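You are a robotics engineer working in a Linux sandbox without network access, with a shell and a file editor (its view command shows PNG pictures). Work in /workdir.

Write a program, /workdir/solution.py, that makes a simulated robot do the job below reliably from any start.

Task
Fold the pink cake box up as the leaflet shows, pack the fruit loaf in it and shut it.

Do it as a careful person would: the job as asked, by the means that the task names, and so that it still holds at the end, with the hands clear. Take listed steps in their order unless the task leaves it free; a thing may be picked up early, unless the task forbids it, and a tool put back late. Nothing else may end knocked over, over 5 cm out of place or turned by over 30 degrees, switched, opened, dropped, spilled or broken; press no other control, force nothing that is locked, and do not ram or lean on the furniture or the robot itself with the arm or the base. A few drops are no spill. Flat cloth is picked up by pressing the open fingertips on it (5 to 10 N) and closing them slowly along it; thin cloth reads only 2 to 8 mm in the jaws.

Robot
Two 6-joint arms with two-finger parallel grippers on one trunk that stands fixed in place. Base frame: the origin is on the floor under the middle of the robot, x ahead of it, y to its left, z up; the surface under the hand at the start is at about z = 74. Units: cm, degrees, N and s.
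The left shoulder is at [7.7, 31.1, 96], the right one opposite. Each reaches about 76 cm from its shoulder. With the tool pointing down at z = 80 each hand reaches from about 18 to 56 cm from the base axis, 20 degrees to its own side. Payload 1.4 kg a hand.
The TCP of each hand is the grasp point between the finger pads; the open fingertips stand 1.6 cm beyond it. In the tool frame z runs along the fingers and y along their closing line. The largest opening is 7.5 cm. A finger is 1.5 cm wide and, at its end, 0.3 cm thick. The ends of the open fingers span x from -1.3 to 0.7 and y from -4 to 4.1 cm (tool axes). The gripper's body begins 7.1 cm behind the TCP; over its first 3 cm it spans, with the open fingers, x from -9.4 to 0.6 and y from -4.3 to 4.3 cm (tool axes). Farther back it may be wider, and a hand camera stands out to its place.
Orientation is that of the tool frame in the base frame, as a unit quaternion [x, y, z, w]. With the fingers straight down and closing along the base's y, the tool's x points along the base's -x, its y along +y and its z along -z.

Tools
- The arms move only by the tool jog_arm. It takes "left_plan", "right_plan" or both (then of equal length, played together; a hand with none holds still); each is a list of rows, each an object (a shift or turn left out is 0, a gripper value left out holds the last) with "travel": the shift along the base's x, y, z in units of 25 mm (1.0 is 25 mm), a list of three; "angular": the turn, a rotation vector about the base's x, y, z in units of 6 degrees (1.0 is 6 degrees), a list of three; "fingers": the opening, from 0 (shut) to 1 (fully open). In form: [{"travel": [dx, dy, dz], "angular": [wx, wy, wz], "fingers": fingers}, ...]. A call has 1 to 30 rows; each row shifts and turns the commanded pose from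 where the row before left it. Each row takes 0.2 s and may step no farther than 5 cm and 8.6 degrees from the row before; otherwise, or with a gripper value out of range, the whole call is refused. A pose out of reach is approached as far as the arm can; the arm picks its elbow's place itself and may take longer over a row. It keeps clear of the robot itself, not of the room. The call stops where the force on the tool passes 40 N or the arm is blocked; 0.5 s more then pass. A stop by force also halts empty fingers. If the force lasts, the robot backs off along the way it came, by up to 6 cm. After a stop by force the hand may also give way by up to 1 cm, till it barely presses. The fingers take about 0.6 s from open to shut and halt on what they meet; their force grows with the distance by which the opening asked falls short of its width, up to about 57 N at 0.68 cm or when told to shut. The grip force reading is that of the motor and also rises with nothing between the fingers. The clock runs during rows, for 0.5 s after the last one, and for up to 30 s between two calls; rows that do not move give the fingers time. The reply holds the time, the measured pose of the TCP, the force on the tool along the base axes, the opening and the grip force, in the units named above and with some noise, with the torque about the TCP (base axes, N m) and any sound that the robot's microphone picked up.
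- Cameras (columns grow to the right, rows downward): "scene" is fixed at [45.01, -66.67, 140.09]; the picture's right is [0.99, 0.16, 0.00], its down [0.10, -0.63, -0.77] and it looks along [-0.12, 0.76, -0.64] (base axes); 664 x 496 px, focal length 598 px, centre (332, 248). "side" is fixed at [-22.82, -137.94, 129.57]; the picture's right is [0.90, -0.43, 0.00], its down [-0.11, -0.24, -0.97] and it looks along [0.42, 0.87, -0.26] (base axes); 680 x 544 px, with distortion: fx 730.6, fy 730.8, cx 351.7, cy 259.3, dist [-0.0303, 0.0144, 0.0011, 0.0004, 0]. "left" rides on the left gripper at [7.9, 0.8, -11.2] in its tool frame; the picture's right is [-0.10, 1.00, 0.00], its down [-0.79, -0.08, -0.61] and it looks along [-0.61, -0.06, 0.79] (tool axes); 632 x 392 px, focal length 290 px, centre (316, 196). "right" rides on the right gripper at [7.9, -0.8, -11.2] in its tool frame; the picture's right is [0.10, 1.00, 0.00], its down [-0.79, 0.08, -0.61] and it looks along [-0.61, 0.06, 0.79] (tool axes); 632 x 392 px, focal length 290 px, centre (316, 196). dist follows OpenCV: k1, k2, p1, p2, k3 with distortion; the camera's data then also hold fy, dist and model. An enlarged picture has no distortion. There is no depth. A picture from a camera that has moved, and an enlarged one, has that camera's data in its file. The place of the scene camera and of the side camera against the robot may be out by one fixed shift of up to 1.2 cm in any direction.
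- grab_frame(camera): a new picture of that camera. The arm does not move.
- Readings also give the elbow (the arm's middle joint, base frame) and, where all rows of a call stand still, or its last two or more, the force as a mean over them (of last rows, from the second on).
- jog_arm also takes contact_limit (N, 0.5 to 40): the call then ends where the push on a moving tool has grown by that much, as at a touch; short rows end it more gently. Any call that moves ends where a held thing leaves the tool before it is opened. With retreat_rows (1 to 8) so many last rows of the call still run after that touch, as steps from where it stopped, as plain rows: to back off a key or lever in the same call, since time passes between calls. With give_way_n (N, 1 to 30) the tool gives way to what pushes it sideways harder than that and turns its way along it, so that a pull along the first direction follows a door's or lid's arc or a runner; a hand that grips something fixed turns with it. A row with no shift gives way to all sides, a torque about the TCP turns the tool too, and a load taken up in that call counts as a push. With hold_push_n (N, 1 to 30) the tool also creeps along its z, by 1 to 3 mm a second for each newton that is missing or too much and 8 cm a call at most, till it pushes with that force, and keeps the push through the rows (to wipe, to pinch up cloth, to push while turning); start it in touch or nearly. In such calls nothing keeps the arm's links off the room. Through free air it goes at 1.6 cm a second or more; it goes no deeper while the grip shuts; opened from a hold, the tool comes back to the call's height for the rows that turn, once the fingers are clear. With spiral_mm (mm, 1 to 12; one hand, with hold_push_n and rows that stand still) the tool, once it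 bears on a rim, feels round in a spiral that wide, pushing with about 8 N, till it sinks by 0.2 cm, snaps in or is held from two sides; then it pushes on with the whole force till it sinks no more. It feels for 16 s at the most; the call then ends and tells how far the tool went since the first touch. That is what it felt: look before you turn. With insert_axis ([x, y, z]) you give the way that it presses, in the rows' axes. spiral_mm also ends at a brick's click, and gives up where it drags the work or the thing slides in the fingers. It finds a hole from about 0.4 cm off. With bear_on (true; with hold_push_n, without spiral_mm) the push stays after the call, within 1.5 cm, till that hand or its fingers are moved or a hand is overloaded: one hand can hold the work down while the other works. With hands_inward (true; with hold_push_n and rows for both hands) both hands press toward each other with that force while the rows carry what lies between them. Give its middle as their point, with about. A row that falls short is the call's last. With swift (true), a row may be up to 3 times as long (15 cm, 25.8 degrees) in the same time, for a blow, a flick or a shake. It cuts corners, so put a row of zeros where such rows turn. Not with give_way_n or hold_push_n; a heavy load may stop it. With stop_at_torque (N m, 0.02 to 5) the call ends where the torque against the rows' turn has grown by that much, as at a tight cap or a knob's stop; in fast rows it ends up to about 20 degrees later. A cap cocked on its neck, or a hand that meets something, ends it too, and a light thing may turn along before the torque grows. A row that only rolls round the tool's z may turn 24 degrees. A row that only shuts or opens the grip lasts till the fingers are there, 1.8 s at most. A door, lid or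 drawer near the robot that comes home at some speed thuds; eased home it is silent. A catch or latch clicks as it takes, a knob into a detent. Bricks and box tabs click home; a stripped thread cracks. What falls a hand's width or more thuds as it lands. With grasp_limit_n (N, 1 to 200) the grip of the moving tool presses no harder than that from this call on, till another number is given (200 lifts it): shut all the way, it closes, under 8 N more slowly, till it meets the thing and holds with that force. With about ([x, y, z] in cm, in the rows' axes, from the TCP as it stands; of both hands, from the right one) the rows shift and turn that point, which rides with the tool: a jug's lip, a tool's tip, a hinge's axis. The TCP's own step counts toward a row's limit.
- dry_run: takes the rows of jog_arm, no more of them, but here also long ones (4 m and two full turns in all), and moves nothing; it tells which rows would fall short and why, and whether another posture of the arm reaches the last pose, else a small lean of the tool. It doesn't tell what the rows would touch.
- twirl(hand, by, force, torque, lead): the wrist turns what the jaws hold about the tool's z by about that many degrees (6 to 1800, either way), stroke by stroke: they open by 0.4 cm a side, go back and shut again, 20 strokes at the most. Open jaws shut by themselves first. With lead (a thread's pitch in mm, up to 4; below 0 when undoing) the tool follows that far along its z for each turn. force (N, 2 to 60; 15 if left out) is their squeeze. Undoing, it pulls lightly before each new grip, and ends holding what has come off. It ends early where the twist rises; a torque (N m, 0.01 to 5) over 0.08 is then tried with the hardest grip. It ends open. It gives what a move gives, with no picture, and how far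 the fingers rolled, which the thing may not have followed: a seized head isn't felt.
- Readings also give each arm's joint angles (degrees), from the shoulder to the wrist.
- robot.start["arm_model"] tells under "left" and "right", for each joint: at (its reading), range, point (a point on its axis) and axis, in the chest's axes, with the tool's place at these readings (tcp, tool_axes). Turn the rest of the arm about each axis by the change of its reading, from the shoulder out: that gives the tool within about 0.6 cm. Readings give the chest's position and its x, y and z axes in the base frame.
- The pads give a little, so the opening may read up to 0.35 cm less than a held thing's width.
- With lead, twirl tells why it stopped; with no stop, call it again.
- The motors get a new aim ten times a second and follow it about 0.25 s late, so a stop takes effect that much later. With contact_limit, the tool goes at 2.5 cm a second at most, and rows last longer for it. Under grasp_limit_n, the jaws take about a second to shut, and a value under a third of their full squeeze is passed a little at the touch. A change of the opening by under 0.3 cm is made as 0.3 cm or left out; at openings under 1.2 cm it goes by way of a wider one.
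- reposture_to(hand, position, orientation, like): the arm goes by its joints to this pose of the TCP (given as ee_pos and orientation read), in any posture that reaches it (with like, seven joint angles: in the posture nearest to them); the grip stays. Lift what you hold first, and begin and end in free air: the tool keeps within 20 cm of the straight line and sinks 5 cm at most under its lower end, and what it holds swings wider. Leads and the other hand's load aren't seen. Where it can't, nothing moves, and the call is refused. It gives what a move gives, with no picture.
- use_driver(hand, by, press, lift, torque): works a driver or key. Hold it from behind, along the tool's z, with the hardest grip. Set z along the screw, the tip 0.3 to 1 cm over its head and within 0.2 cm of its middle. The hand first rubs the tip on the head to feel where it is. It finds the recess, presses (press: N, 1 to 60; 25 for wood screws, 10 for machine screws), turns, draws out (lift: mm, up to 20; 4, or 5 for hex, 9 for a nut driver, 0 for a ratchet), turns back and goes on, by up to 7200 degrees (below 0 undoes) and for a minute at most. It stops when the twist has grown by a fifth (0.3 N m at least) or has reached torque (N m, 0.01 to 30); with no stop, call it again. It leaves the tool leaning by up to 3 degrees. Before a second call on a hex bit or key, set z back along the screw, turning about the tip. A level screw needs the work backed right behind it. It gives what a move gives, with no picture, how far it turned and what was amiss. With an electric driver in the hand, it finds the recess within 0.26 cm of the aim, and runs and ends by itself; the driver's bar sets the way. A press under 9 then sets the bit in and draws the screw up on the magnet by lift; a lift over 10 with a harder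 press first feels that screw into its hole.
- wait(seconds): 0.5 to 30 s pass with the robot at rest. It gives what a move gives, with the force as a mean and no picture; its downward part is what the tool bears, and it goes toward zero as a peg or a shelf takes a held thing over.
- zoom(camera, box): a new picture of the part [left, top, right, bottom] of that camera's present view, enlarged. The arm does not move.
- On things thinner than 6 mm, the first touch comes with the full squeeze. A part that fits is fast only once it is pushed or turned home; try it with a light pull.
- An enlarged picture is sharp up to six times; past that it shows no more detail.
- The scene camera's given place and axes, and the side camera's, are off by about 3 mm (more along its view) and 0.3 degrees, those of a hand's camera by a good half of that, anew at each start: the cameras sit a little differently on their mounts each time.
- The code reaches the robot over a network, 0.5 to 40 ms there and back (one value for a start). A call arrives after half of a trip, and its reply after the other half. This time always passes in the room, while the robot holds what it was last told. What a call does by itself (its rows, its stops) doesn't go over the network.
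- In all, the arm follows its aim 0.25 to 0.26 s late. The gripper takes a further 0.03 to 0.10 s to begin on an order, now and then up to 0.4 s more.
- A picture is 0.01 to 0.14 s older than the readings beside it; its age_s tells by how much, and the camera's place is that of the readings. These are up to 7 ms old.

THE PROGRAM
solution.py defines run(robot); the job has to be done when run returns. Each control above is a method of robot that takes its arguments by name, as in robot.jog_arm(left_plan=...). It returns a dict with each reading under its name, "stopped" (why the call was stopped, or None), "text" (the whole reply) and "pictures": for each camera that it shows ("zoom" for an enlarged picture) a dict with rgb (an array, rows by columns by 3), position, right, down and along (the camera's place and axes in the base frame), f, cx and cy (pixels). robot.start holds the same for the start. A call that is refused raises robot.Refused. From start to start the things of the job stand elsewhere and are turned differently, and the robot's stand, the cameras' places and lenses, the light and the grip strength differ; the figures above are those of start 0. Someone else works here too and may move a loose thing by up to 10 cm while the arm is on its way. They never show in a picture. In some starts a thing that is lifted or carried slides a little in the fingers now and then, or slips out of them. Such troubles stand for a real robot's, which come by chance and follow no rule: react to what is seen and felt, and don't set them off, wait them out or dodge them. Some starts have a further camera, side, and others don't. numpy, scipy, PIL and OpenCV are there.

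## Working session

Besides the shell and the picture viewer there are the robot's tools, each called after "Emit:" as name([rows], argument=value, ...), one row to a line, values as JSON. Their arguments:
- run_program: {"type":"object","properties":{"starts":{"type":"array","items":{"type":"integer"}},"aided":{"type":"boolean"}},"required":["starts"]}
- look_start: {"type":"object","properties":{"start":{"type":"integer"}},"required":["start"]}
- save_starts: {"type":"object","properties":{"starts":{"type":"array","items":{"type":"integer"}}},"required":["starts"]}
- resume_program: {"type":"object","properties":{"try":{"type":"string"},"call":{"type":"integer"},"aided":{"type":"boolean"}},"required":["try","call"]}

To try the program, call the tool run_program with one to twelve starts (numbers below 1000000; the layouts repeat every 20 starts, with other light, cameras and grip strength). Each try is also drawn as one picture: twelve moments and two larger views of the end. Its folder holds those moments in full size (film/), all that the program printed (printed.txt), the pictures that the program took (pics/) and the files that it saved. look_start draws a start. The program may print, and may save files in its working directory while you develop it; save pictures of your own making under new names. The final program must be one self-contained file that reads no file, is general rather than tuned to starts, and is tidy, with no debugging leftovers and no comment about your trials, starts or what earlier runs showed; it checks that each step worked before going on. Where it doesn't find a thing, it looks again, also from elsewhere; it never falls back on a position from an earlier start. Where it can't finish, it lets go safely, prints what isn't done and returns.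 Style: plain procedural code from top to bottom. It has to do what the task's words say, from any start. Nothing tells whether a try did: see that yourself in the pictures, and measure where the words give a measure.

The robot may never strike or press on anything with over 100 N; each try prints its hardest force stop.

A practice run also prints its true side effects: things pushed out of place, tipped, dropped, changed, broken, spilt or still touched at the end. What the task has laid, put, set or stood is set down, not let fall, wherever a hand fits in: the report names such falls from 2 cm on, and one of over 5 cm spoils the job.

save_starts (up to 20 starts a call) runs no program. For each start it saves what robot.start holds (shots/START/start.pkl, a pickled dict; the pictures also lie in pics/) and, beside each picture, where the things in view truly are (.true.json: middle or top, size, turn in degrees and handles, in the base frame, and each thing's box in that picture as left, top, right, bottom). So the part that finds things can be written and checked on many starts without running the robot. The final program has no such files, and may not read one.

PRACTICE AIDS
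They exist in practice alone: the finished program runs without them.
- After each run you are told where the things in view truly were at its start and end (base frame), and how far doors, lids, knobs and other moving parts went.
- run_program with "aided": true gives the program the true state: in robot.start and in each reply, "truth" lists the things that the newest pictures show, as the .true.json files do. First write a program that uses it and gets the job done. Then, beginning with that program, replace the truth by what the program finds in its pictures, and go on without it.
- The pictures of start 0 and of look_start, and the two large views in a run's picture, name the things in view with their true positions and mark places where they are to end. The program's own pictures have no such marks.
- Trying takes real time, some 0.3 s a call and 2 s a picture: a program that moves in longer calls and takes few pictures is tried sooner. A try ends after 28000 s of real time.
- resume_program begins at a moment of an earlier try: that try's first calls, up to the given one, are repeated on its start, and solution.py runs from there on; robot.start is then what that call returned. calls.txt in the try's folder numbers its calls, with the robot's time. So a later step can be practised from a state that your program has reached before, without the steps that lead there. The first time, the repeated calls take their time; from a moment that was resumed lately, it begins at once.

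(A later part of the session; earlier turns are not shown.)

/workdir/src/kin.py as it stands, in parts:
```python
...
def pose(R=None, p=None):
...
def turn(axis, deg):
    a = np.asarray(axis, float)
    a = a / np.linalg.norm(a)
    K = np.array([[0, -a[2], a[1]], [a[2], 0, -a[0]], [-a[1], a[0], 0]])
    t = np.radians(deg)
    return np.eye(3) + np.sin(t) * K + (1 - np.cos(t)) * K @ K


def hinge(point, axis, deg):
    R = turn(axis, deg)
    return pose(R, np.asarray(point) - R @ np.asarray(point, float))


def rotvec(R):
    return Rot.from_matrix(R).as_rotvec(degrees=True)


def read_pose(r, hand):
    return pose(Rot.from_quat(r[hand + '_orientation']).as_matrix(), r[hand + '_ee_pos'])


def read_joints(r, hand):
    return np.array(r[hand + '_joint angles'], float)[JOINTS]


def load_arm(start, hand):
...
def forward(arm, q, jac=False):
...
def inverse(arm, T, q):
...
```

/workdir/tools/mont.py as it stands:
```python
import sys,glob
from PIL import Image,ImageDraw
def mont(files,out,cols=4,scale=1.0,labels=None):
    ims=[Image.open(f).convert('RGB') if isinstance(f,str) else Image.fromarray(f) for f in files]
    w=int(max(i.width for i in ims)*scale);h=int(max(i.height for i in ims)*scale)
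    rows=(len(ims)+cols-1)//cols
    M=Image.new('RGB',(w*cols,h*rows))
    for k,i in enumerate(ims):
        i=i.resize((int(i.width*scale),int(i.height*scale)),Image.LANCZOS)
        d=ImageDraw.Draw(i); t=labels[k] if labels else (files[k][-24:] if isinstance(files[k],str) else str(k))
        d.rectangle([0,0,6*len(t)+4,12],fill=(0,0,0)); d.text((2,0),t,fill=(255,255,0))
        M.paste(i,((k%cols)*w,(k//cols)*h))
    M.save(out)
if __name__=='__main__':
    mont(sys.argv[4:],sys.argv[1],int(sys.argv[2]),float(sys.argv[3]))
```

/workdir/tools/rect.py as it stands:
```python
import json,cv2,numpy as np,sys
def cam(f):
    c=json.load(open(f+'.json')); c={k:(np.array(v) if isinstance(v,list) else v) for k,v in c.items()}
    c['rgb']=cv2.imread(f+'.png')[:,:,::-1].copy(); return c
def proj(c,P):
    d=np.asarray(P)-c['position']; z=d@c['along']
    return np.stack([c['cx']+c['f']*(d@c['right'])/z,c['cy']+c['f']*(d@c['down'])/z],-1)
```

View /workdir/v/a.png

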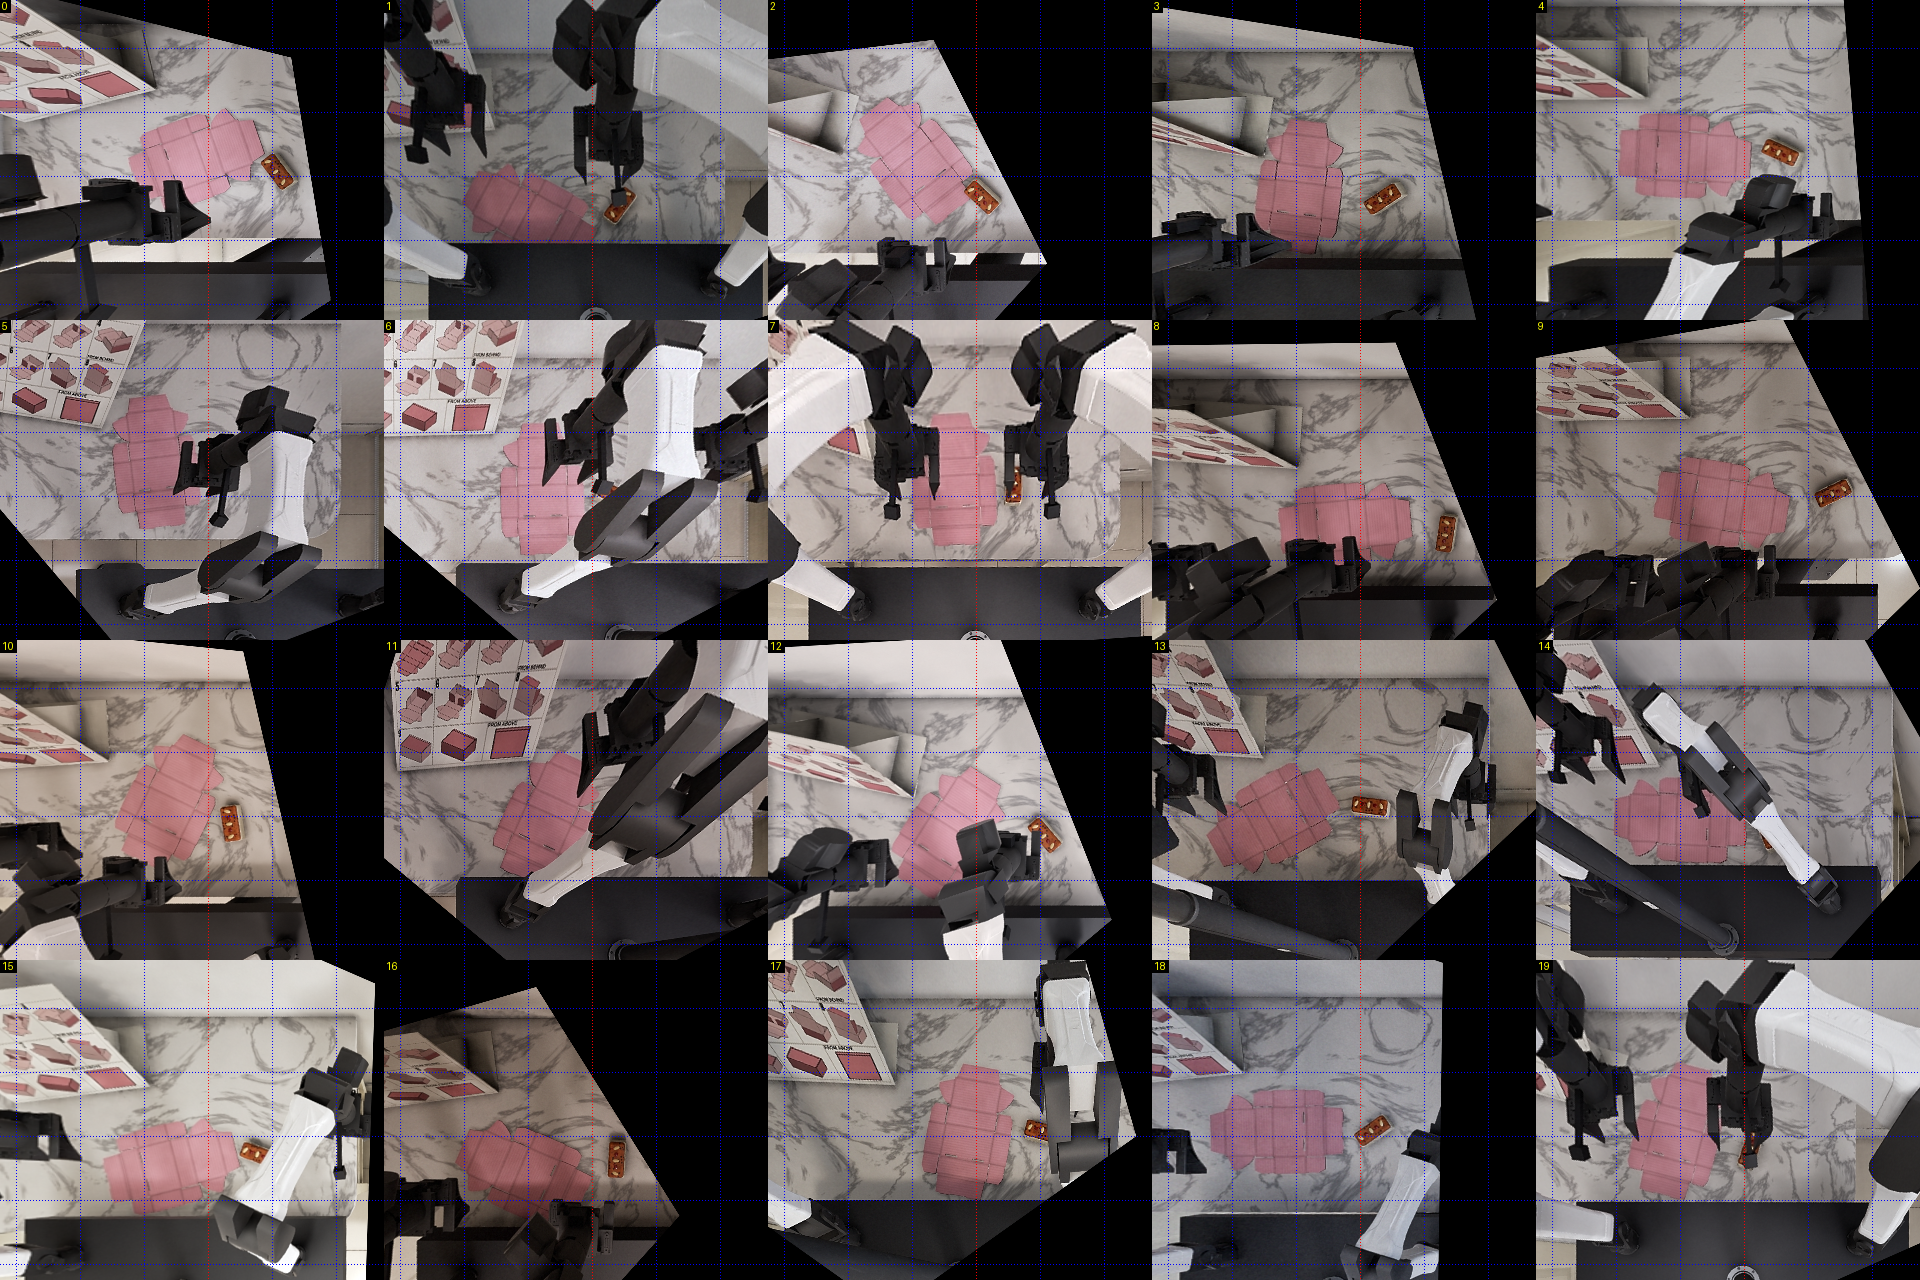

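```bash
cd /workdir
cat > src/model.py <<'E'
import cv2

TABLE = 74.0
CARD = 0.28


def sym(half):
    return half + [(-x, y) for x, y in half[::-1]]


def make_panels():
    """Panels of the flat blank in its own frame (x to its right side, y to the lid, z from mid-card):
    parent, a point on the crease, the crease's axis, outline."""
    P = {'base': (None, None, None, sym([(7.65, -5.15), (7.65, 5.15)])),
         'front': ('base', (0, -5.15), (-1, 0), sym([(7.8, -10.45), (7.8, -5.15)])),
         'top': ('front', (0, -10.45), (-1, 0), sym([(7.4, -11.13), (7.4, -10.45)])),
         'inner': ('top', (0, -11.13), (-1, 0),
                   sym([(2.35, -16.25), (2.55, -16.55), (5.75, -16.55), (5.95, -16.25), (7.1, -16.25), (7.35, -11.13)])),
         'back': ('base', (0, 5.15), (1, 0), sym([(7.68, 5.15), (7.68, 10.46)])),
         'lid': ('back', (0, 10.46), (1, 0), sym([(7.25, 10.46), (7.25, 19.8)])),
         'flap': ('lid', (0, 19.8), (1, 0), sym([(6.7, 19.8), (5.6, 24.3)]))}
    wing = [(7.25, 11.15), (8.2, 11.3), (9.1, 11.9), (10.0, 12.85), (10.9, 14.25), (11.8, 16.15), (11.8, 17.4), (7.25, 19.1)]
    for s, n in ((1, 'R'), (-1, 'L')):
        P['side' + n] = ('base', (7.65 * s, 0), (0, -s), [(s * x, y) for x, y in
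                         [(7.65, -4.85), (12.97, -4.85), (12.97, 4.85), (7.65, 4.85)]])
        P['wing' + n] = ('lid', (7.22 * s, 0), (0, -s), [(s * x, y) for x, y in wing])
        for t, m in ((-1, 'fear'), (1, 'bear')):
            P[m + n] = ('side' + n, (0, 4.82 * t), (t, 0), [(s * x, t * y) for x, y in
                        [(7.98, 4.85), (12.8, 4.85), (12.8, 8.85), (11.85, 10.83), (7.98, 10.83)]])
    out = {}
    for name, (parent, point, axis, poly) in P.items():
        poly = np.array(poly, float)
        if cv2.contourArea(poly.astype(np.float32), True) < 0:
            poly = poly[::-1]
        out[name] = {'parent': parent, 'poly': poly,
                     'point': parent and np.r_[point, 0.0], 'axis': parent and np.r_[axis, 0.0]}
    return out


PANELS = make_panels()
CREASES = [n for n in PANELS if n != 'base']
SLOTS = [np.array([(a, -4.75), (a, -4.3), (b, -4.3), (b, -4.75)]) for a, b in ((2.38, 6.03), (-6.03, -2.38))]


def box_frame(x, y, yaw):
    return pose(turn([0, 0, 1], yaw), [x, y, TABLE + CARD / 2])


def panel_frames(B, angles):
    F = {'base': B}
    for n in CREASES:
        p = PANELS[n]
        F[n] = F[p['parent']] @ hinge(p['point'], p['axis'], angles.get(n, 0.0))
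    return F


def apply(T, P):
    return np.asarray(P, float) @ T[:3, :3].T + T[:3, 3]


def camera_pose(pic):
    U, _, Vt = np.linalg.svd(np.array([pic['right'], pic['down'], pic['along']]).T)
    return pose(U @ Vt, pic['position'])


def project(pic, C, P):
    Q = (np.asarray(P, float) - C[:3, 3]) @ C[:3, :3]
    z = np.maximum(Q[..., 2], 0.5)
    return np.stack([pic['cx'] + pic['f'] * Q[..., 0] / z, pic['cy'] + pic['f'] * Q[..., 1] / z], -1) - 0.5


def outline_samples(step=0.45):
    """Points along the panels' outlines: (panel, place, outward normal, is it a cut edge)."""
    out = {}
    for name, p in PANELS.items():
        rows = []
        for poly in [p['poly']] + (SLOTS if name == 'base' else []):
            for a, b in zip(poly, np.roll(poly, -1, 0)):
                L = np.linalg.norm(b - a)
                n = np.array([b[1] - a[1], a[0] - b[0]]) / L
                k = int(L / step)
                for t in (np.arange(k) + 0.5) / max(k, 1):
                    x = a + t * (b - a)
                    probe = tuple(x + 0.12 * n)
                    joined = poly is p['poly'] and any(
                        (o == p['parent'] or PANELS[o]['parent'] == name) and
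                        cv2.pointPolygonTest(PANELS[o]['poly'].astype(np.float32), probe, False) > 0 for o in PANELS)
                    rows.append([*x, *n, not joined])
        out[name] = np.array(rows)
    return out


SAMPLES = outline_samples()
E
cat > /tmp/a.py <<'E'
import sys,pickle
exec(open('src/kin.py').read());exec(open('src/model.py').read())
sys.path.insert(0,'tools');from mont import mont
import json,glob
np.set_printoptions(precision=2,suppress=True,linewidth=200)
# colour statistics
for s in range(20):
    d=pickle.load(open(f'shots/{s}/start.pkl','rb'))
    out=[]
    for c in ('scene','left','right'):
        im=cv2.GaussianBlur(d['pictures'][c]['rgb'].astype(np.float32),(0,0),1)+4
        a=np.log(im[...,0]/im[...,1]);b=np.log(im[...,2]/im[...,1])
        g=(im[...,1]>70)&(a<0.17)
        a0,b0=np.median(a[g]),np.median(b[g])
        m=(a-a0>0.2)&(b-b0>0.03)&(im[...,0]>60)
        out.append('%s wb %.2f %.2f pink %.2f %.2f R %3.0f n%5d'%(c[0],a0,b0,*( [np.median((a-a0)[m]),np.median((b-b0)[m]),np.median(im[...,0][m])] if m.any() else [0,0,0]),m.sum()))
    print(s,' | '.join(out))
E
python3 /tmp/a.py
```

```text
0 s wb 0.03 -0.01 pink 0.27 0.09 R 201 n25169 | l wb 0.04 -0.02 pink 0.27 0.08 R 198 n18850 | r wb 0.06 -0.03 pink 0.27 0.09 R 203 n38439
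1 s wb 0.02 -0.02 pink 0.39 0.09 R 123 n12252 | l wb 0.04 -0.07 pink 0.39 0.09 R 141 n45802 | r wb 0.05 -0.05 pink 0.39 0.10 R 123 n49434
2 s wb 0.03 0.00 pink 0.27 0.08 R 203 n34449 | l wb 0.04 -0.02 pink 0.28 0.08 R 206 n37240 | r wb 0.03 -0.03 pink 0.27 0.08 R 213 n30417
3 s wb 0.03 -0.04 pink 0.36 0.09 R 166 n15235 | l wb 0.04 -0.04 pink 0.37 0.10 R 138 n45849 | r wb 0.00 -0.02 pink 0.37 0.09 R 148 n43619
4 s wb 0.03 -0.02 pink 0.33 0.09 R 175 n12220 | l wb 0.06 -0.04 pink 0.33 0.10 R 187 n41560 | r wb -0.01 -0.02 pink 0.30 0.10 R 186 n 8306
5 s wb 0.05 -0.01 pink 0.35 0.09 R 162 n17713 | l wb 0.04 -0.01 pink 0.33 0.09 R 183 n42128 | r wb 0.05 -0.04 pink 0.29 0.13 R 163 n 5491
6 s wb 0.03 -0.00 pink 0.28 0.07 R 200 n17198 | l wb 0.06 -0.03 pink 0.27 0.08 R 186 n39329 | r wb 0.07 -0.02 pink 0.28 0.08 R 207 n43736
7 s wb 0.05 -0.02 pink 0.31 0.08 R 198 n 6641 | l wb 0.04 -0.03 pink 0.32 0.10 R 156 n45358 | r wb 0.03 -0.00 pink 0.31 0.09 R 203 n37122
8 s wb 0.06 -0.04 pink 0.35 0.10 R 171 n20894 | l wb 0.14 -0.09 pink 0.36 0.10 R 183 n53089 | r wb 0.06 -0.03 pink 0.37 0.10 R 126 n56437
9 s wb 0.07 -0.06 pink 0.34 0.10 R 156 n23218 | l wb 0.06 -0.05 pink 0.34 0.11 R 158 n39056 | r wb 0.09 -0.06 pink 0.35 0.10 R 148 n39078
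10 s wb 0.08 -0.08 pink 0.31 0.07 R 190 n20294 | l wb 0.06 -0.08 pink 0.30 0.08 R 196 n45580 | r wb 0.07 -0.08 pink 0.30 0.08 R 177 n28434
11 s wb 0.08 -0.03 pink 0.37 0.09 R 151 n22251 | l wb 0.07 -0.05 pink 0.37 0.09 R 166 n41658 | r wb 0.09 -0.04 pink 0.37 0.09 R 154 n45776
12 s wb 0.04 -0.01 pink 0.27 0.09 R 205 n19281 | l wb 0.01 0.02 pink 0.29 0.09 R 197 n52377 | r wb 0.00 0.02 pink 0.28 0.09 R 193 n36584
13 s wb 0.06 -0.05 pink 0.38 0.09 R 146 n14966 | l wb 0.08 -0.08 pink 0.38 0.08 R 143 n44761 | r wb 0.10 -0.08 pink 0.35 0.10 R 172 n 1521
14 s wb 0.03 -0.01 pink 0.36 0.09 R 158 n 8900 | l wb 0.07 -0.03 pink 0.37 0.10 R 148 n60439 | r wb 0.05 -0.01 pink 0.36 0.09 R 168 n43847
15 s wb 0.02 -0.04 pink 0.29 0.07 R 202 n10682 | l wb 0.06 -0.06 pink 0.28 0.07 R 205 n61089 | r wb 0.01 -0.04 pink 0.00 0.00 R   0 n    0
16 s wb 0.12 -0.09 pink 0.37 0.10 R 140 n30687 | l wb 0.11 -0.10 pink 0.36 0.10 R 163 n48820 | r wb 0.04 -0.03 pink 0.37 0.10 R 139 n46513
17 s wb 0.03 -0.03 pink 0.35 0.08 R 172 n26512 | l wb 0.08 -0.06 pink 0.34 0.09 R 156 n10494 | r wb 0.06 -0.05 pink 0.34 0.08 R 179 n35456
18 s wb 0.00 0.03 pink 0.33 0.10 R 155 n14808 | l wb 0.01 0.02 pink 0.31 0.09 R 182 n40487 | r wb -0.00 0.02 pink 0.29 0.11 R 171 n  429
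19 s wb 0.02 -0.00 pink 0.34 0.08 R 175 n 9097 | l wb 0.01 -0.00 pink 0.34 0.10 R 173 n46493 | r wb 0.03 -0.01 pink 0.34 0.09 R 202 n35451
```

```bash
cd /workdir; cat > src/see.py <<'E'
def make_view(pic, C=None):
    """A picture with its colour maps: 'pink' is red minus green after white balance."""
    rgb = pic['rgb'].astype(np.float32)
    soft = cv2.GaussianBlur(rgb, (0, 0), 1.2) + 4
    a, b = np.log(soft[..., 0] / soft[..., 1]), np.log(soft[..., 2] / soft[..., 1])
    grey = (soft[..., 1] > 60) & (a < 0.17)
    a0, b0 = (np.median(a[grey]), np.median(b[grey])) if grey.mean() > 0.03 else (0.05, -0.03)
    a, b = a - a0, b - b0
    pink = cv2.GaussianBlur(rgb[..., 0] * np.float32(np.exp(-a0)) - rgb[..., 1], (0, 0), 0.8)
    mask = (a > 0.15) & (b > -0.02) & (pink > 14)
    return {'pic': pic, 'C': camera_pose(pic) if C is None else C, 'pink': pink, 'mask': mask,
            'grey': cv2.GaussianBlur(rgb.mean(2), (0, 0), 0.8), 'crust': (a > 0.35) & (b < -0.2),
            'dark': soft.max(2) < 75, 'hidden': np.zeros(mask.shape, bool)}


def inside(poly, Q, margin):
    """Which points lie in a (nearly convex) outline, by at least the margin."""
    hull = cv2.convexHull(poly.astype(np.float32))[:, 0]
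    e = np.roll(hull, -1, 0) - hull
    n = np.c_[e[:, 1], -e[:, 0]] / np.linalg.norm(e, axis=1)[:, None]
    return (Q @ n.T - (hull * n).sum(1)).max(-1) < -margin


def covered(F, eye, X, own, margin=-0.1):
    """Which points are hidden from the eye by another panel."""
    out = np.zeros(len(X), bool)
    for name, T in F.items():
        if name == own:
            continue
        e = (eye - T[:3, 3]) @ T[:3, :3]
        Q = (X - T[:3, 3]) @ T[:3, :3]
        far = Q[:, 2] * np.sign(e[2]) < 0
        if far.any():
            t = e[2] / (e[2] - Q[far, 2])
            out[far] |= inside(PANELS[name]['poly'], e[:2] + t[:, None] * (Q[far, :2] - e[:2]), margin)
    return out


def visible_outline(view, F):
    """Outline points that the view should show: panel index, place on the panel, pixel, outward normal in the picture."""
    eye, (h, w) = view['C'][:3, 3], view['mask'].shape
    rows = []
    for k, (name, S) in enumerate(SAMPLES.items()):
        T = F[name]
        e = (eye - T[:3, 3]) @ T[:3, :3]
        L = np.c_[S[:, :2], np.full(len(S), np.sign(e[2]) * CARD / 2)]
        X = apply(T, L)
        keep = (S[:, 4] > 0) & (np.abs(e[2]) > 0.15 * np.linalg.norm(e - L, axis=1)) & ((X - eye) @ view['C'][:3, 2] > 3)
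        keep[keep] = ~covered(F, eye, X[keep], name)
        L, X, N = L[keep], X[keep], np.c_[S[keep, 2:4], np.zeros(keep.sum())] @ T[:3, :3].T
        u = project(view['pic'], view['C'], X)
        t = project(view['pic'], view['C'], X + 0.05 * np.cross(T[:3, 2], N)) - u
        n = np.c_[t[:, 1], -t[:, 0]] / np.linalg.norm(t, axis=1)[:, None]
        n *= np.sign(((project(view['pic'], view['C'], X + 0.05 * N) - u) * n).sum(1))[:, None]
        rows.append(np.c_[np.full(len(L), k), L, u, n])
    R = np.vstack(rows)
    R = R[(R[:, 4] > 3) & (R[:, 4] < w - 4) & (R[:, 5] > 3) & (R[:, 5] < h - 4)]
    return R[~view['hidden'][R[:, 5].astype(int), R[:, 4].astype(int)]]


def profiles(image, u, n, offsets, border=cv2.BORDER_REPLICATE):
    P = (u[:, None] + offsets[None, :, None] * n[:, None]).astype(np.float32)
    return cv2.remap(image, P[..., 0], P[..., 1], cv2.INTER_LINEAR, borderMode=border)


def match_outline(view, F, reach):
    """For each outline point the nearest place along its normal where the pink ends."""
    R = visible_outline(view, F)
    if not len(R):
        return R, np.zeros((0, 2)), np.zeros(0, bool)
    u, n = R[:, 4:6], R[:, 6:8]
    t = np.c_[-n[:, 1], n[:, 0]]
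    d = np.arange(-reach - 3.0, reach + 3.01, 0.5)
    P = sum(profiles(view['pink'], u + s * t, n, d) for s in (-1.5, 0, 1.5)) / 3
    M = profiles(view['mask'].astype(np.float32), u, n, d)
    H = profiles(view['hidden'].astype(np.float32), u, n, d)
    drop = P[:, 3:-9] - P[:, 9:-3]
    edge = np.where((M[:, :-12] > 0.5) & (H[:, 6:-6] < 0.5) & (drop > 0.3 * P[:, 3:-9]) & (drop > 8), drop, 0)
    peak = np.zeros_like(edge)
    peak[:, 1:-1] = np.where((drop[:, 1:-1] >= drop[:, :-2]) & (drop[:, 1:-1] > drop[:, 2:]), edge[:, 1:-1], 0)
    d = d[6:-6]
    j = np.argmax(np.minimum(peak, 25) / (1 + (2 * d / reach) ** 2), 1).clip(1, len(d) - 2)
    i = np.arange(len(R))
    l, c, r = drop[i, j - 1], drop[i, j], drop[i, j + 1]
    shift = d[j] + 0.25 * ((l - r) / np.minimum(l - 2 * c + r, -1e-3)).clip(-1, 1)
    return R, u + shift[:, None] * n, peak[i, j] > 0


def descends(name, root):
    return name is not None and (name == root or descends(PANELS[name]['parent'], root))


MOVED_BY = {n: np.array([descends(m, n) for m in PANELS]) for n in CREASES}


def fit(views, B, angles, slack, reaches=(16, 10, 6, 4, 3)):
    """Fits the box to the pictures. slack tells how far each unknown may be off: 'box' (cm, degrees on the table)
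    and the creases by name; a view's own 'slack' (cm, degrees about its 'pivot') frees its camera."""
    angles = dict(angles)
    free = [n for n in CREASES if n in slack]
    sigma = [slack['box'][0]] * 2 + [slack['box'][1]] + [slack[n] for n in free]
    for v in views:
        sigma += list(np.repeat(v['slack'], 3)) if len(v['slack']) == 2 else list(v['slack'])
    sigma = np.maximum(np.array(sigma, float), 1e-4)
    total = np.zeros(len(sigma))
    for reach in reaches:
        found = [match_outline(v, panel_frames(B, angles), reach) for v in views]
        for _ in range(4):
            F = panel_frames(B, angles)
            frames = np.array(list(F.values()))
            A, g = np.diag(sigma ** -2), -total / sigma ** 2
            for k, (v, (R, target, ok)) in enumerate(zip(views, found)):
                R, target, C = R[ok], target[ok], v['C']
                part = R[:, 0].astype(int)
                X = np.einsum('nij,nj->ni', frames[part, :3, :3], R[:, 1:4]) + frames[part, :3, 3]
                Q = (X - C[:3, 3]) @ C[:3, :3]
                n = R[:, 6:8]
                G = v['pic']['f'] / Q[:, 2:] * np.c_[n, -(n * Q[:, :2]).sum(1) / Q[:, 2]] @ C[:3, :3].T
                res = ((target - project(v['pic'], C, X)) * n).sum(1)
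                J = np.zeros((len(R), len(sigma)))
                J[:, :2] = G[:, :2]
                J[:, 2] = np.radians(np.cross(X - B[:3, 3], G)[:, 2])
                for i, name in enumerate(free):
                    T, p = F[name], PANELS[name]
                    J[:, 3 + i] = MOVED_BY[name][part] * np.radians(np.cross(X - apply(T, p['point']), G) @ (T[:3, :3] @ p['axis']))
                at = 3 + len(free) + 6 * k
                J[:, at:at + 3] = -G
                J[:, at + 3:at + 6] = -np.radians(np.cross(X - v['pivot'], G))
                noise = np.hypot(0.06 * v['pic']['f'] / Q[:, 2], 0.7) + 0.15 * (reach - 3)
                w = 0.25 / noise ** 2 / (1 + (res / noise) ** 2) ** 2
                A += J.T @ (w[:, None] * J)
                g += J.T @ (w * res)
            step = np.linalg.solve(A, g)
            total += step
            B = pose(turn([0, 0, 1], step[2]) @ B[:3, :3], B[:3, 3] + [step[0], step[1], 0])
            for i, name in enumerate(free):
                angles[name] = angles.get(name, 0.0) + step[3 + i]
            for v, s in zip(views, step[3 + len(free):].reshape(-1, 6)):
                R = Rot.from_rotvec(s[3:], degrees=True).as_matrix()
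                v['C'] = pose(R, v['pivot'] + s[:3] - R @ v['pivot']) @ v['C']
                v['pivot'] = v['pivot'] + s[:3]
    spread = np.sqrt(np.diag(np.linalg.inv(A)))
    for v, s in zip(views, spread[3 + len(free):].reshape(-1, 6)):
        R, target, ok = match_outline(v, panel_frames(B, angles), 3)
        v['spread'], v['hits'], v['tried'] = s, int(ok.sum()), len(ok)
    return B, angles, {'box': spread[:3], **dict(zip(free, spread[3:]))}


def render(view, F, shrink=1):
    h, w = view['mask'].shape
    out = np.zeros((h // shrink, w // shrink), np.uint8)
    for name, T in F.items():
        poly = PANELS[name]['poly']
        u = (project(view['pic'], view['C'], apply(T, np.c_[poly, np.zeros(len(poly))])) + 0.5) / shrink - 0.5
        cv2.fillPoly(out, [np.round(u.clip(-1e4, 1e4) * 8).astype(np.int32)], 1, shift=3)
    return out
E
cat > tools/dbg.py <<'E'
def draw(view,B,angles,scale=1.5):
    im=cv2.resize(view['pic']['rgb'],None,fx=scale,fy=scale,interpolation=cv2.INTER_CUBIC)
    hid=cv2.resize(view['hidden'].astype(np.uint8),im.shape[1::-1])>0
    im[hid,2]=np.minimum(im[hid,2].astype(int)+50,255)
    R,t,ok=match_outline(view,panel_frames(B,angles),3)
    for r,o in zip(R,ok):
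        cv2.circle(im,tuple(np.round(((r[4:6]+0.5)*scale-0.5)*4).astype(int)),5,(0,255,0) if o else (0,80,255),-1,cv2.LINE_AA,2)
    return im
def truth_box(things):
    T={t['name']:t for t in things}
    b=T['pink cake box']; a=np.radians(b['yaw'])
    K={'back wall':(0,7.81),'front wall':(0,-7.81),'inner wall':(0,-13.77),'lid':(0,15.12),'lid flap':(0,21.95),'left side':(-10.31,0),'right side':(10.31,0),'left back ear':(-10.3,7.76),'right back ear':(10.3,7.76),'left front ear':(-10.3,-7.76),'right front ear':(10.3,-7.76),'left lid wing':(-9,15.35),'right lid wing':(9,15.35),'wall top':(0,-10.8)}
    P=[(0,0)];Q=[b['centre'][:2]]
    for k,v in K.items():
        if 'pink cake box '+k in T: P.append(v);Q.append(T['pink cake box '+k]['centre'][:2])
    P=np.array(P)@[1,1j];Q=np.array(Q)@[1,1j]
    a=np.angle(((Q-Q.mean())*np.conj(P-P.mean())).sum()); c=Q.mean()-np.exp(1j*a)*P.mean()
    return box_frame(c.real,c.imag,np.degrees(a))
E
cat > tools/base.py <<'E'
import sys,pickle,json,glob,time
for f in ('src/kin.py','src/model.py','src/see.py','tools/dbg.py'): exec(open('/workdir/'+f).read())
sys.path.insert(0,'/workdir/tools');from mont import mont
np.set_printoptions(precision=2,suppress=True,linewidth=220)
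E
cat > /tmp/a.py <<'E'
exec(open('tools/base.py').read())
st,log=pickle.load(open('runs/005_start7/exp1.pkl','rb'))
B=truth_box(st['truth']); arm=load_arm(st,'right')
ims=[];data=[]
for h,T,r in log:
    if 'pic' not in r: continue
    M=read_pose(r,h)
    v=make_view(r['pic']); C0=v['C'].copy(); v['pivot']=M[:3,3].copy(); v['slack']=(1,5)
    v['hidden']=cv2.dilate(cv2.morphologyEx(v['dark'].astype(np.uint8),cv2.MORPH_OPEN,np.ones((11,11))),np.ones((9,9)))>0
    t=time.time()
    fit([v],B,{}, {'box':(0,0)},reaches=(40,30,20,12,8,5,3,3))
    Mt=v['C']@np.linalg.inv(C0)@M
    print(read_joints(r,h),'dp',Mt[:3,3]-M[:3,3],'dw',rotvec(Mt[:3,:3]@M[:3,:3].T),'tool',rotvec(M[:3,:3].T@Mt[:3,:3]),v['hits'],v['tried'],'sd %.2f %.2f'%(v['spread'][:3].max(),v['spread'][3:].max()))
    ims.append(draw(v,B,{},1)); data.append((r,M,Mt,v['spread'],v['hits']))
pickle.dump(data,open('/tmp/d1.pkl','wb'))
mont(ims[:6],'v/a.png',3)
E
python3 /tmp/a.py
```

```text
[45.1 64.1 27.2 86.8 89.5 26.2] dp [-0.11  0.42 -0.11] dw [ 2.26 -0.65 -1.07] tool [-1.9  -1.37  1.09] 267 272 sd 0.10 0.28
[ 61.8  29.  104.4  36.4 104.4  29.3] dp [-0.44  0.63 -0.  ] dw [ 1.92  0.2  -0.56] tool [-1.51 -0.71  1.12] 251 285 sd 0.07 0.18
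[ 43.5  20.5 115.5  36.2 102.   13.2] dp [-0.27  0.67  0.07] dw [ 2.36 -0.84 -0.61] tool [-1.47 -1.73  1.21] 262 296 sd 0.09 0.16
[47.6 49.2 54.  86.7 93.2 69.1] dp [ 0.06  0.53 -0.16] dw [ 2.47 -0.9  -1.31] tool [-2.65  0.29  1.25] 342 348 sd 0.09 0.23
[ 47.9  14.4 117.5  33.6  90.5   8.8] dp [-0.34  0.69  0.21] dw [ 2.17 -0.63 -0.34] tool [-1.17 -1.87  0.59] 240 283 sd 0.11 0.24
[ 45.4  31.1  98.4  58.9 110.7  46.4] dp [-0.26  0.71 -0.17] dw [ 2.83 -0.76 -0.95] tool [-2.62 -0.32  1.59] 248 251 sd 0.10 0.17
[ 31.6  26.4 111.1  40.4  68.4   4.1] dp [-0.04  0.58  0.16] dw [ 2.04 -1.43 -0.6 ] tool [-1.14 -2.28 -0.25] 171 213 sd 0.12 0.25
[ 24.7  -4.2 147.2  17.2  70.4 -27.1] dp [-0.14  0.6   0.6 ] dw [ 2.04 -1.57 -0.05] tool [ 0.06 -2.56 -0.34] 155 258 sd 0.24 0.28
[ 18.4  11.7 128.7  30.8  87.6   3.5] dp [0.07 0.48 0.3 ] dw [ 2.24 -1.9  -0.3 ] tool [-1.61 -2.44  0.42] 178 245 sd 0.14 0.25
[ 20.4  26.7 106.3  36.6  84.7  -5.9] dp [0.09 0.22 0.32] dw [ 1.94 -1.83 -0.83] tool [-0.75 -2.57  0.81] 223 291 sd 0.12 0.20
[23.8 35.3 88.7 69.7 77.  -9.2] dp [ 0.15  0.39 -0.22] dw [ 2.   -2.16 -1.44] tool [-0.78 -3.14  0.52] 144 192 sd 0.21 0.36
[ 44.6  29.7  94.9  62.2 101.1 -27.7] dp [-0.43  0.57 -0.23] dw [ 2.35 -0.71 -1.36] tool [-0.3  -2.29  1.6 ] 135 176 sd 0.21 0.47
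[ 57.3  18.9 105.5  51.7 116.   44.8] dp [-0.39  0.62 -0.06] dw [ 2.39  0.02 -0.99] tool [-1.82 -0.07  1.84] 319 343 sd 0.08 0.19
[ 24.6  32.8  86.3  71.6 103.5 -43.8] dp [-0.01  0.6   0.05] dw [ 1.9  -1.65 -0.85] tool [ 0.59 -2.32  1.16] 49 54 sd 0.79 1.47
[ 45.6  38.8  82.8  48.   88.9 -17.1] dp [-0.19  0.44  0.05] dw [ 2.1  -0.92 -0.79] tool [ 0.   -2.26  0.88] 300 319 sd 0.04 0.15
[34.4 34.  99.7 40.9 89.3 10.1] dp [-0.12  0.51  0.09] dw [ 2.15 -1.04 -0.52] tool [-1.48 -1.85  0.6 ] 235 267 sd 0.07 0.15
[  4.7  21.5 104.1  51.5  73.3 -36.6] dp [0.07 0.22 0.27] dw [ 1.53 -2.35 -0.76] tool [ 0.52 -2.86  0.09] 242 351 sd 0.12 0.18
[  5.   21.4 117.2  41.5  70.4  33.8] dp [ 0.18 -0.21  0.45] dw [ 1.55 -2.14 -0.8 ] tool [-2.46 -1.24 -0.01] 242 252 sd 0.17 0.18
[ 47.   20.7 108.2  33.1  90.4 -14.6] dp [-0.34  0.57  0.24] dw [ 2.3  -0.53 -0.58] tool [-0.39 -2.21  0.93] 304 355 sd 0.07 0.15
[16.6 36.4 84.9 62.9 81.9 19.7] dp [ 0.22  0.3  -0.06] dw [ 2.08 -2.3  -0.66] tool [-2.26 -2.22  0.16] 178 188 sd 0.33 0.43
[  4.9  26.5  95.9  60.3  78.9 -23.7] dp [0.1  0.22 0.1 ] dw [ 1.48 -2.26 -0.85] tool [-0.21 -2.81  0.32] 233 295 sd 0.12 0.17
[ 47.6  21.3 112.   45.4  99.   36.6] dp [-0.21  0.65  0.04] dw [ 2.58 -0.53 -1.04] tool [-2.29 -0.87  1.41] 215 248 sd 0.11 0.22
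[ 47.4  10.7 126.4  41.3 109.7   5.1] dp [-0.39  0.65 -0.12] dw [ 2.54 -0.58 -1.16] tool [-1.41 -1.61  1.89] 130 158 sd 0.27 0.43
[ 47.2  19.7 102.2  44.6  89.7  28.7] dp [-0.29  0.59  0.25] dw [ 2.23 -0.71 -0.26] tool [-1.82 -1.42  0.47] 282 315 sd 0.09 0.26
[50.5 32.7 84.3 63.5 92.2 29.6] dp [-0.12  0.59 -0.08] dw [ 2.8  -0.29 -0.89] tool [-2.5  -1.24  0.98] 230 241 sd 0.12 0.38
[ 10.1  26.7 108.   42.7  68.6 -25.5] dp [0.09 0.25 0.32] dw [ 1.66 -2.2  -0.73] tool [ 0.02 -2.84 -0.16] 246 363 sd 0.09 0.17
[34.6 34.6 85.4 57.2 95.9 -4.6] dp [-0.12  0.5  -0.04] dw [ 2.56 -1.22 -0.85] tool [-1.18 -2.45  1.17] 308 342 sd 0.07 0.16
[28.5 34.6 98.4 40.8 94.7 41.6] dp [-0.03  0.29  0.34] dw [ 1.94 -1.17 -0.38] tool [-2.09 -0.7   0.67] 140 143 sd 0.15 0.36
[ 41.8  20.4 116.3  34.1  82.4  -5. ] dp [-0.11  0.53  0.14] dw [ 2.13 -0.93 -0.88] tool [-0.62 -2.29  0.74] 174 222 sd 0.12 0.41
[42.1 30.7 98.6 43.9 90.6 13.7] dp [-0.1   0.54  0.09] dw [ 2.56 -0.74 -0.61] tool [-1.82 -1.88  0.8 ] 215 263 sd 0.09 0.24
```

View /workdir/v/a.png

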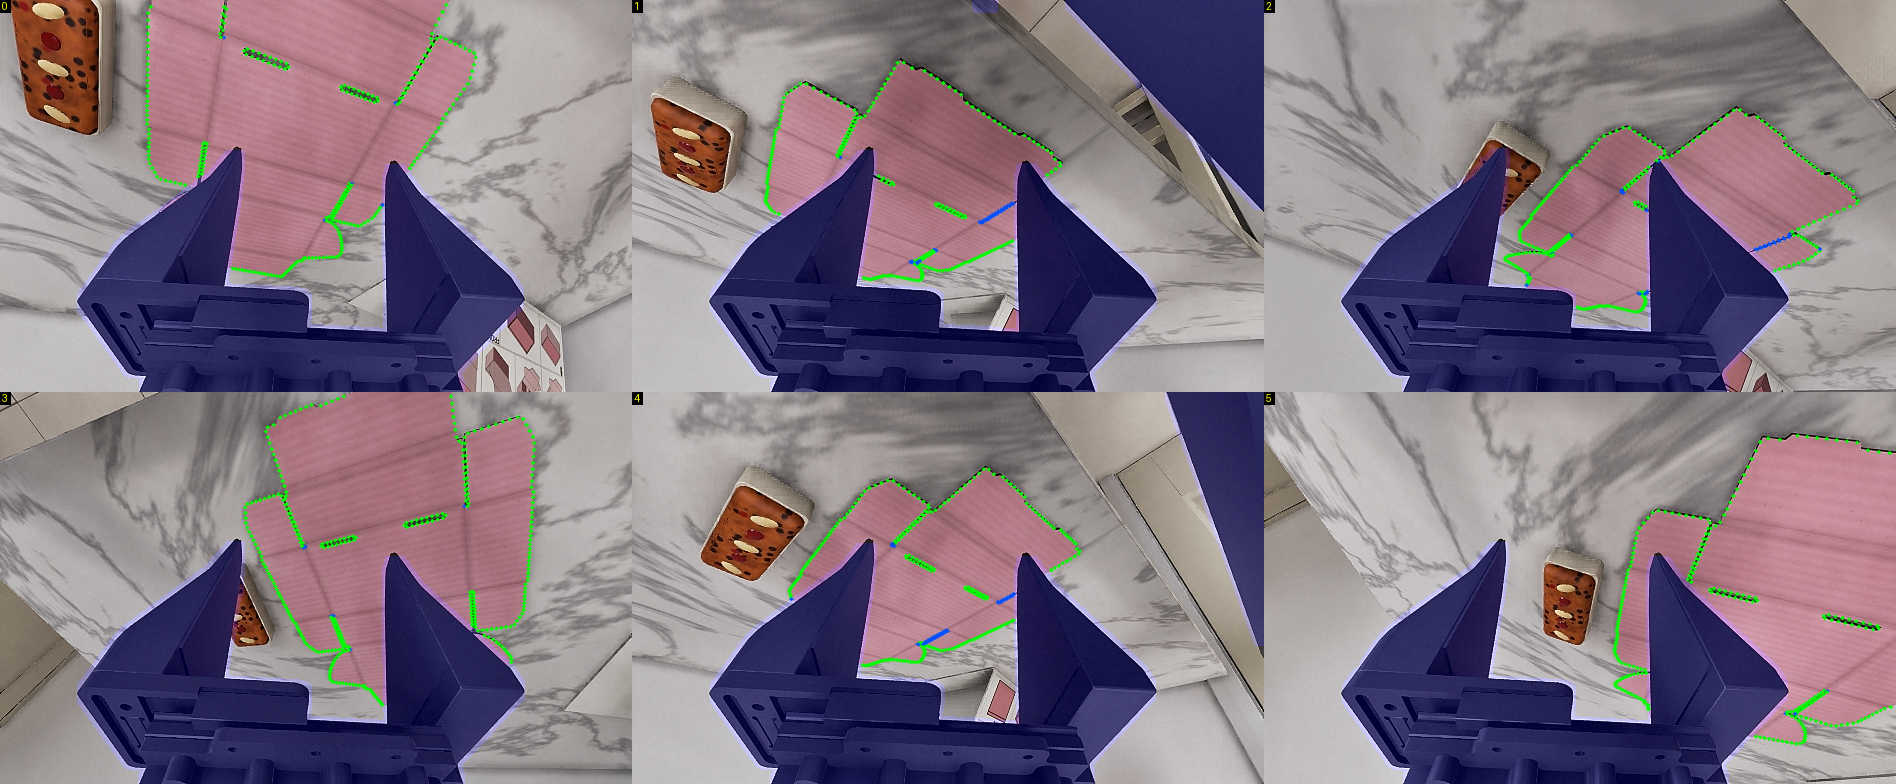

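```bash
cd /workdir; cat > /tmp/a.py <<'E'
exec(open('tools/base.py').read())
from scipy.optimize import least_squares
st,log=pickle.load(open('runs/005_start7/exp1.pkl','rb'))
arm=load_arm(st,'right')
data=[d for d in pickle.load(open('/tmp/d1.pkl','rb')) if d[3][:3].max()<0.18]
D=[]
for r,M,Mt,sp,h in data:
    q,_=inverse(arm,M,read_joints(r,'right'))
    F,J,pts=forward(arm,q,True)
    e=np.r_[Mt[:3,3]-M[:3,3],rotvec(Mt[:3,:3]@M[:3,:3].T)]
    tau=J.T@np.r_[np.array(r['right_force']),0,0,0]*0.573+J.T@np.r_[0,0,0,r['right_torque']]
    g=-(J[2]*57.3)/30
    D.append((J,e,M,tau,g,q))
    print(q,np.linalg.solve(J,e),'tau',tau)
W=np.r_[1/0.08,1/0.08,1/0.08,1/0.2,1/0.2,1/0.2]
def basis(d,opts):
    J,e,M,tau,g,q=d; R=M[:3,:3]
    Bs=[J];S=[[2]*6]
    Bs.append(np.block([[R,0*R],[0*R,R]]));S.append([.2]*3+[.3]*3)
    if 'g' in opts: Bs.append(J*g);S.append([2]*6)
    if 't' in opts: Bs.append(J*np.tanh(tau/np.array([.5,.5,.5,.1,.05,.05])));S.append([1]*6)
    if 'b' in opts: Bs.append(np.eye(6));S.append([.3]*3+[.3]*3)
    if 's' in opts: Bs.append(J*(q-q0)/57);S.append([1]*6)
    return np.hstack(Bs),np.concatenate(S)
q0=np.mean([d[5] for d in D],0)
for opts in ['','g','t','b','s','gt','gtb','gtbs']:
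    A=np.vstack([basis(d,opts)[0]*W[:,None] for d in D]);y=np.concatenate([d[1]*W for d in D]);S=basis(D[0],opts)[1]
    x=np.linalg.solve(A.T@A+np.diag(1/S**2),A.T@y)
    print(opts,((y-A@x).reshape(-1,6)/W).std(0),x)
E
python3 /tmp/a.py
```

```text
[45.1  64.17 27.2  86.83 89.46 26.31] [-0.02 -6.38 12.61 -8.3  -1.1   1.08] tau [ 0.13 -0.48 -0.13  0.16 -0.11  0.06]
[ 61.82  29.03 104.43  36.38 104.45  29.28] [ 0.53 -0.54  0.78 -1.51 -0.87  1.31] tau [-0.11  0.42 -0.23 -0.34 -0.04 -0.04]
[ 43.51  20.43 115.55  36.08 101.98  13.23] [ 0.53 -1.35  1.5  -2.11 -0.97  1.32] tau [-0.11 -0.35 -1.69 -1.28  0.09  0.15]
[47.56 49.17 54.08 86.66 93.16 69.09] [-0.09 -2.12  3.73 -3.99 -1.2   1.03] tau [-0.14  1.26  2.24  1.73  0.35 -0.35]
[ 47.89  14.41 117.48  33.62  90.5    8.8 ] [ 0.74 -1.29  1.31 -2.04 -0.69  1.29] tau [ 0.09 -0.41 -1.65 -1.08  0.    0.07]
[ 45.44  31.03  98.53  58.87 110.78  46.49] [ 0.3  -1.39  1.75 -2.51 -1.61  1.09] tau [-0.34  0.34  1.37  0.99  0.06 -0.17]
[ 31.57  26.44 111.04  40.39  68.39   4.13] [ 0.33 -1.61  2.01 -3.06 -0.96  1.04] tau [ 0.09 -0.1   0.06  0.19 -0.04  0.08]
[ 18.4   11.7  128.7   30.71  87.51   3.46] [-0.06 -2.09  1.78 -2.23 -1.47  0.48] tau [ 0.31  0.22  1.27  0.87 -0.2  -0.04]
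[ 20.46  26.65 106.37  36.57  84.72  -5.82] [-0.31 -2.    2.31 -2.77 -1.07  0.73] tau [-0.32  0.64  1.77  1.15  0.18  0.04]
[ 57.32  18.9  105.51  51.77 115.97  44.75] [ 0.42 -0.8   0.85 -1.32 -1.21  1.65] tau [ 0.4  -0.2  -1.24 -0.98 -0.17  0.08]
[ 45.62  38.76  82.83  47.97  88.98 -17.13] [ 0.24 -1.64  2.65 -3.17 -0.62  1.15] tau [-0.46  0.97  2.04  1.46  0.24 -0.04]
[34.44 34.   99.74 40.9  89.34 10.04] [ 0.16 -1.47  2.09 -2.7  -1.12  0.79] tau [-0.    0.   -1.21 -1.03 -0.    0.  ]
[  4.81  21.41 104.15  51.5   73.38 -36.61] [-0.35 -2.28  2.44 -2.77 -1.3   0.5 ] tau [ 0.16  0.66  0.73  0.16 -0.01  0.1 ]
[  5.02  21.43 117.27  41.49  70.4   33.76] [-1.12 -2.    1.81 -1.95 -1.35 -0.34] tau [-0.02 -0.62 -0.46  0.08 -0.13 -0.02]
[ 47.05  20.8  108.08  33.14  90.42 -14.69] [ 0.47 -1.45  1.67 -2.26 -0.8   1.36] tau [-0.42  1.14  1.95  1.08  0.08  0.03]
[  4.9   26.46  95.93  60.26  78.92 -23.65] [-0.35 -2.08  2.43 -2.81 -1.31  0.45] tau [ 0.07 -0.25 -1.61 -1.26 -0.02 -0.04]
[ 47.62  21.36 112.03  45.34  99.04  36.67] [ 0.23 -1.31  1.47 -2.21 -1.32  1.32] tau [-0.13  0.43  1.89  1.34  0.02 -0.21]
[ 47.16  19.72 102.26  44.55  89.71  28.62] [ 0.5  -1.47  1.67 -2.32 -0.8   0.97] tau [ 0.25  0.67  1.92  1.29 -0.01 -0.18]
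[50.52 32.66 84.33 63.46 92.32 29.63] [-0.07 -1.42  2.14 -3.04 -1.56  0.81] tau [-0.24  0.47  1.46  1.06  0.11 -0.18]
[ 10.19  26.68 107.98  42.6   68.59 -25.49] [-0.26 -2.19  2.46 -2.94 -1.22  0.57] tau [0.17 0.26 0.93 0.65 0.03 0.07]
[34.59 34.61 85.48 57.19 95.83 -4.66] [ 0.02 -1.87  2.67 -3.16 -1.38  0.94] tau [ 0.06  0.3   1.31  1.04 -0.1  -0.05]
[28.46 34.58 98.35 40.71 94.74 41.63] [-0.12 -1.73  2.06 -2.25 -1.11  0.39] tau [ 0.38 -0.28 -0.92 -0.62 -0.1   0.05]
[ 41.82  20.42 116.34  34.05  82.39  -5.01] [ 0.25 -1.41  1.69 -2.56 -0.78  1.29] tau [-0.35 -0.12 -1.27 -0.95  0.2   0.05]
[42.07 30.71 98.64 43.79 90.52 13.72] [ 0.04 -1.46  2.03 -2.82 -1.32  0.81] tau [-0.22  0.47  1.7   1.23  0.06 -0.12]
 [0.08 0.2  0.14 0.29 0.19 0.2 ] [-0.21 -0.78  1.48 -2.71 -1.49  0.59  0.16  0.07 -0.3   0.29 -0.23  0.  ]
g [0.06 0.19 0.08 0.3  0.17 0.19] [-0.22 -2.66  2.1  -2.3  -1.52  0.59  0.16  0.09 -0.08  0.29 -0.15 -0.    0.    1.36 -0.96  1.32  1.6   1.94]
t [0.08 0.21 0.14 0.27 0.18 0.2 ] [-0.2  -0.77  1.43 -2.63 -1.48  0.59  0.16  0.07 -0.28  0.28 -0.23  0.    0.01 -0.03  0.04 -0.09 -0.01 -0.02]
b [0.06 0.09 0.09 0.22 0.13 0.18] [-0.67  0.24  0.09 -2.22 -1.7   0.13 -0.13  0.11 -0.12  0.05  0.13 -0.02 -0.78 -0.21  0.19 -0.12 -0.64 -0.09]
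s [0.07 0.15 0.09 0.29 0.16 0.26] [-0.22 -1.48  1.9  -2.52 -1.5   0.58  0.03  0.1  -0.03  0.31 -0.16 -0.    0.5   0.03 -0.89 -0.91 -0.52  0.17]
gt [0.06 0.19 0.08 0.28 0.16 0.18] [-0.21 -2.67  2.01 -2.25 -1.5   0.6   0.16  0.09 -0.06  0.26 -0.15 -0.    0.    1.37 -0.88  1.07  1.63  2.07  0.   -0.02  0.02 -0.09  0.01  0.01]
gtb [0.05 0.07 0.08 0.14 0.13 0.15] [-0.69 -0.82  0.05 -1.67 -1.61  0.13 -0.15  0.09 -0.03  0.14  0.13 -0.01  0.    0.66 -0.16  1.16  1.    0.17  0.2   0.04 -0.05 -0.05 -0.01  0.05 -0.82 -0.14  0.04  0.06 -0.54 -0.04]
gtbs [0.05 0.06 0.08 0.14 0.12 0.15] [-0.72 -0.57 -0.24 -1.52 -1.65  0.1  -0.17  0.08 -0.05  0.13  0.04 -0.01  0.    0.38  0.11  0.24  0.34  0.38  0.18  0.06 -0.07 -0.02 -0.01  0.04 -0.84 -0.13 -0.06  0.01 -0.54 -0.04 -0.09 -0.09 -0.34 -0.65 -0.37 -0.03]
```

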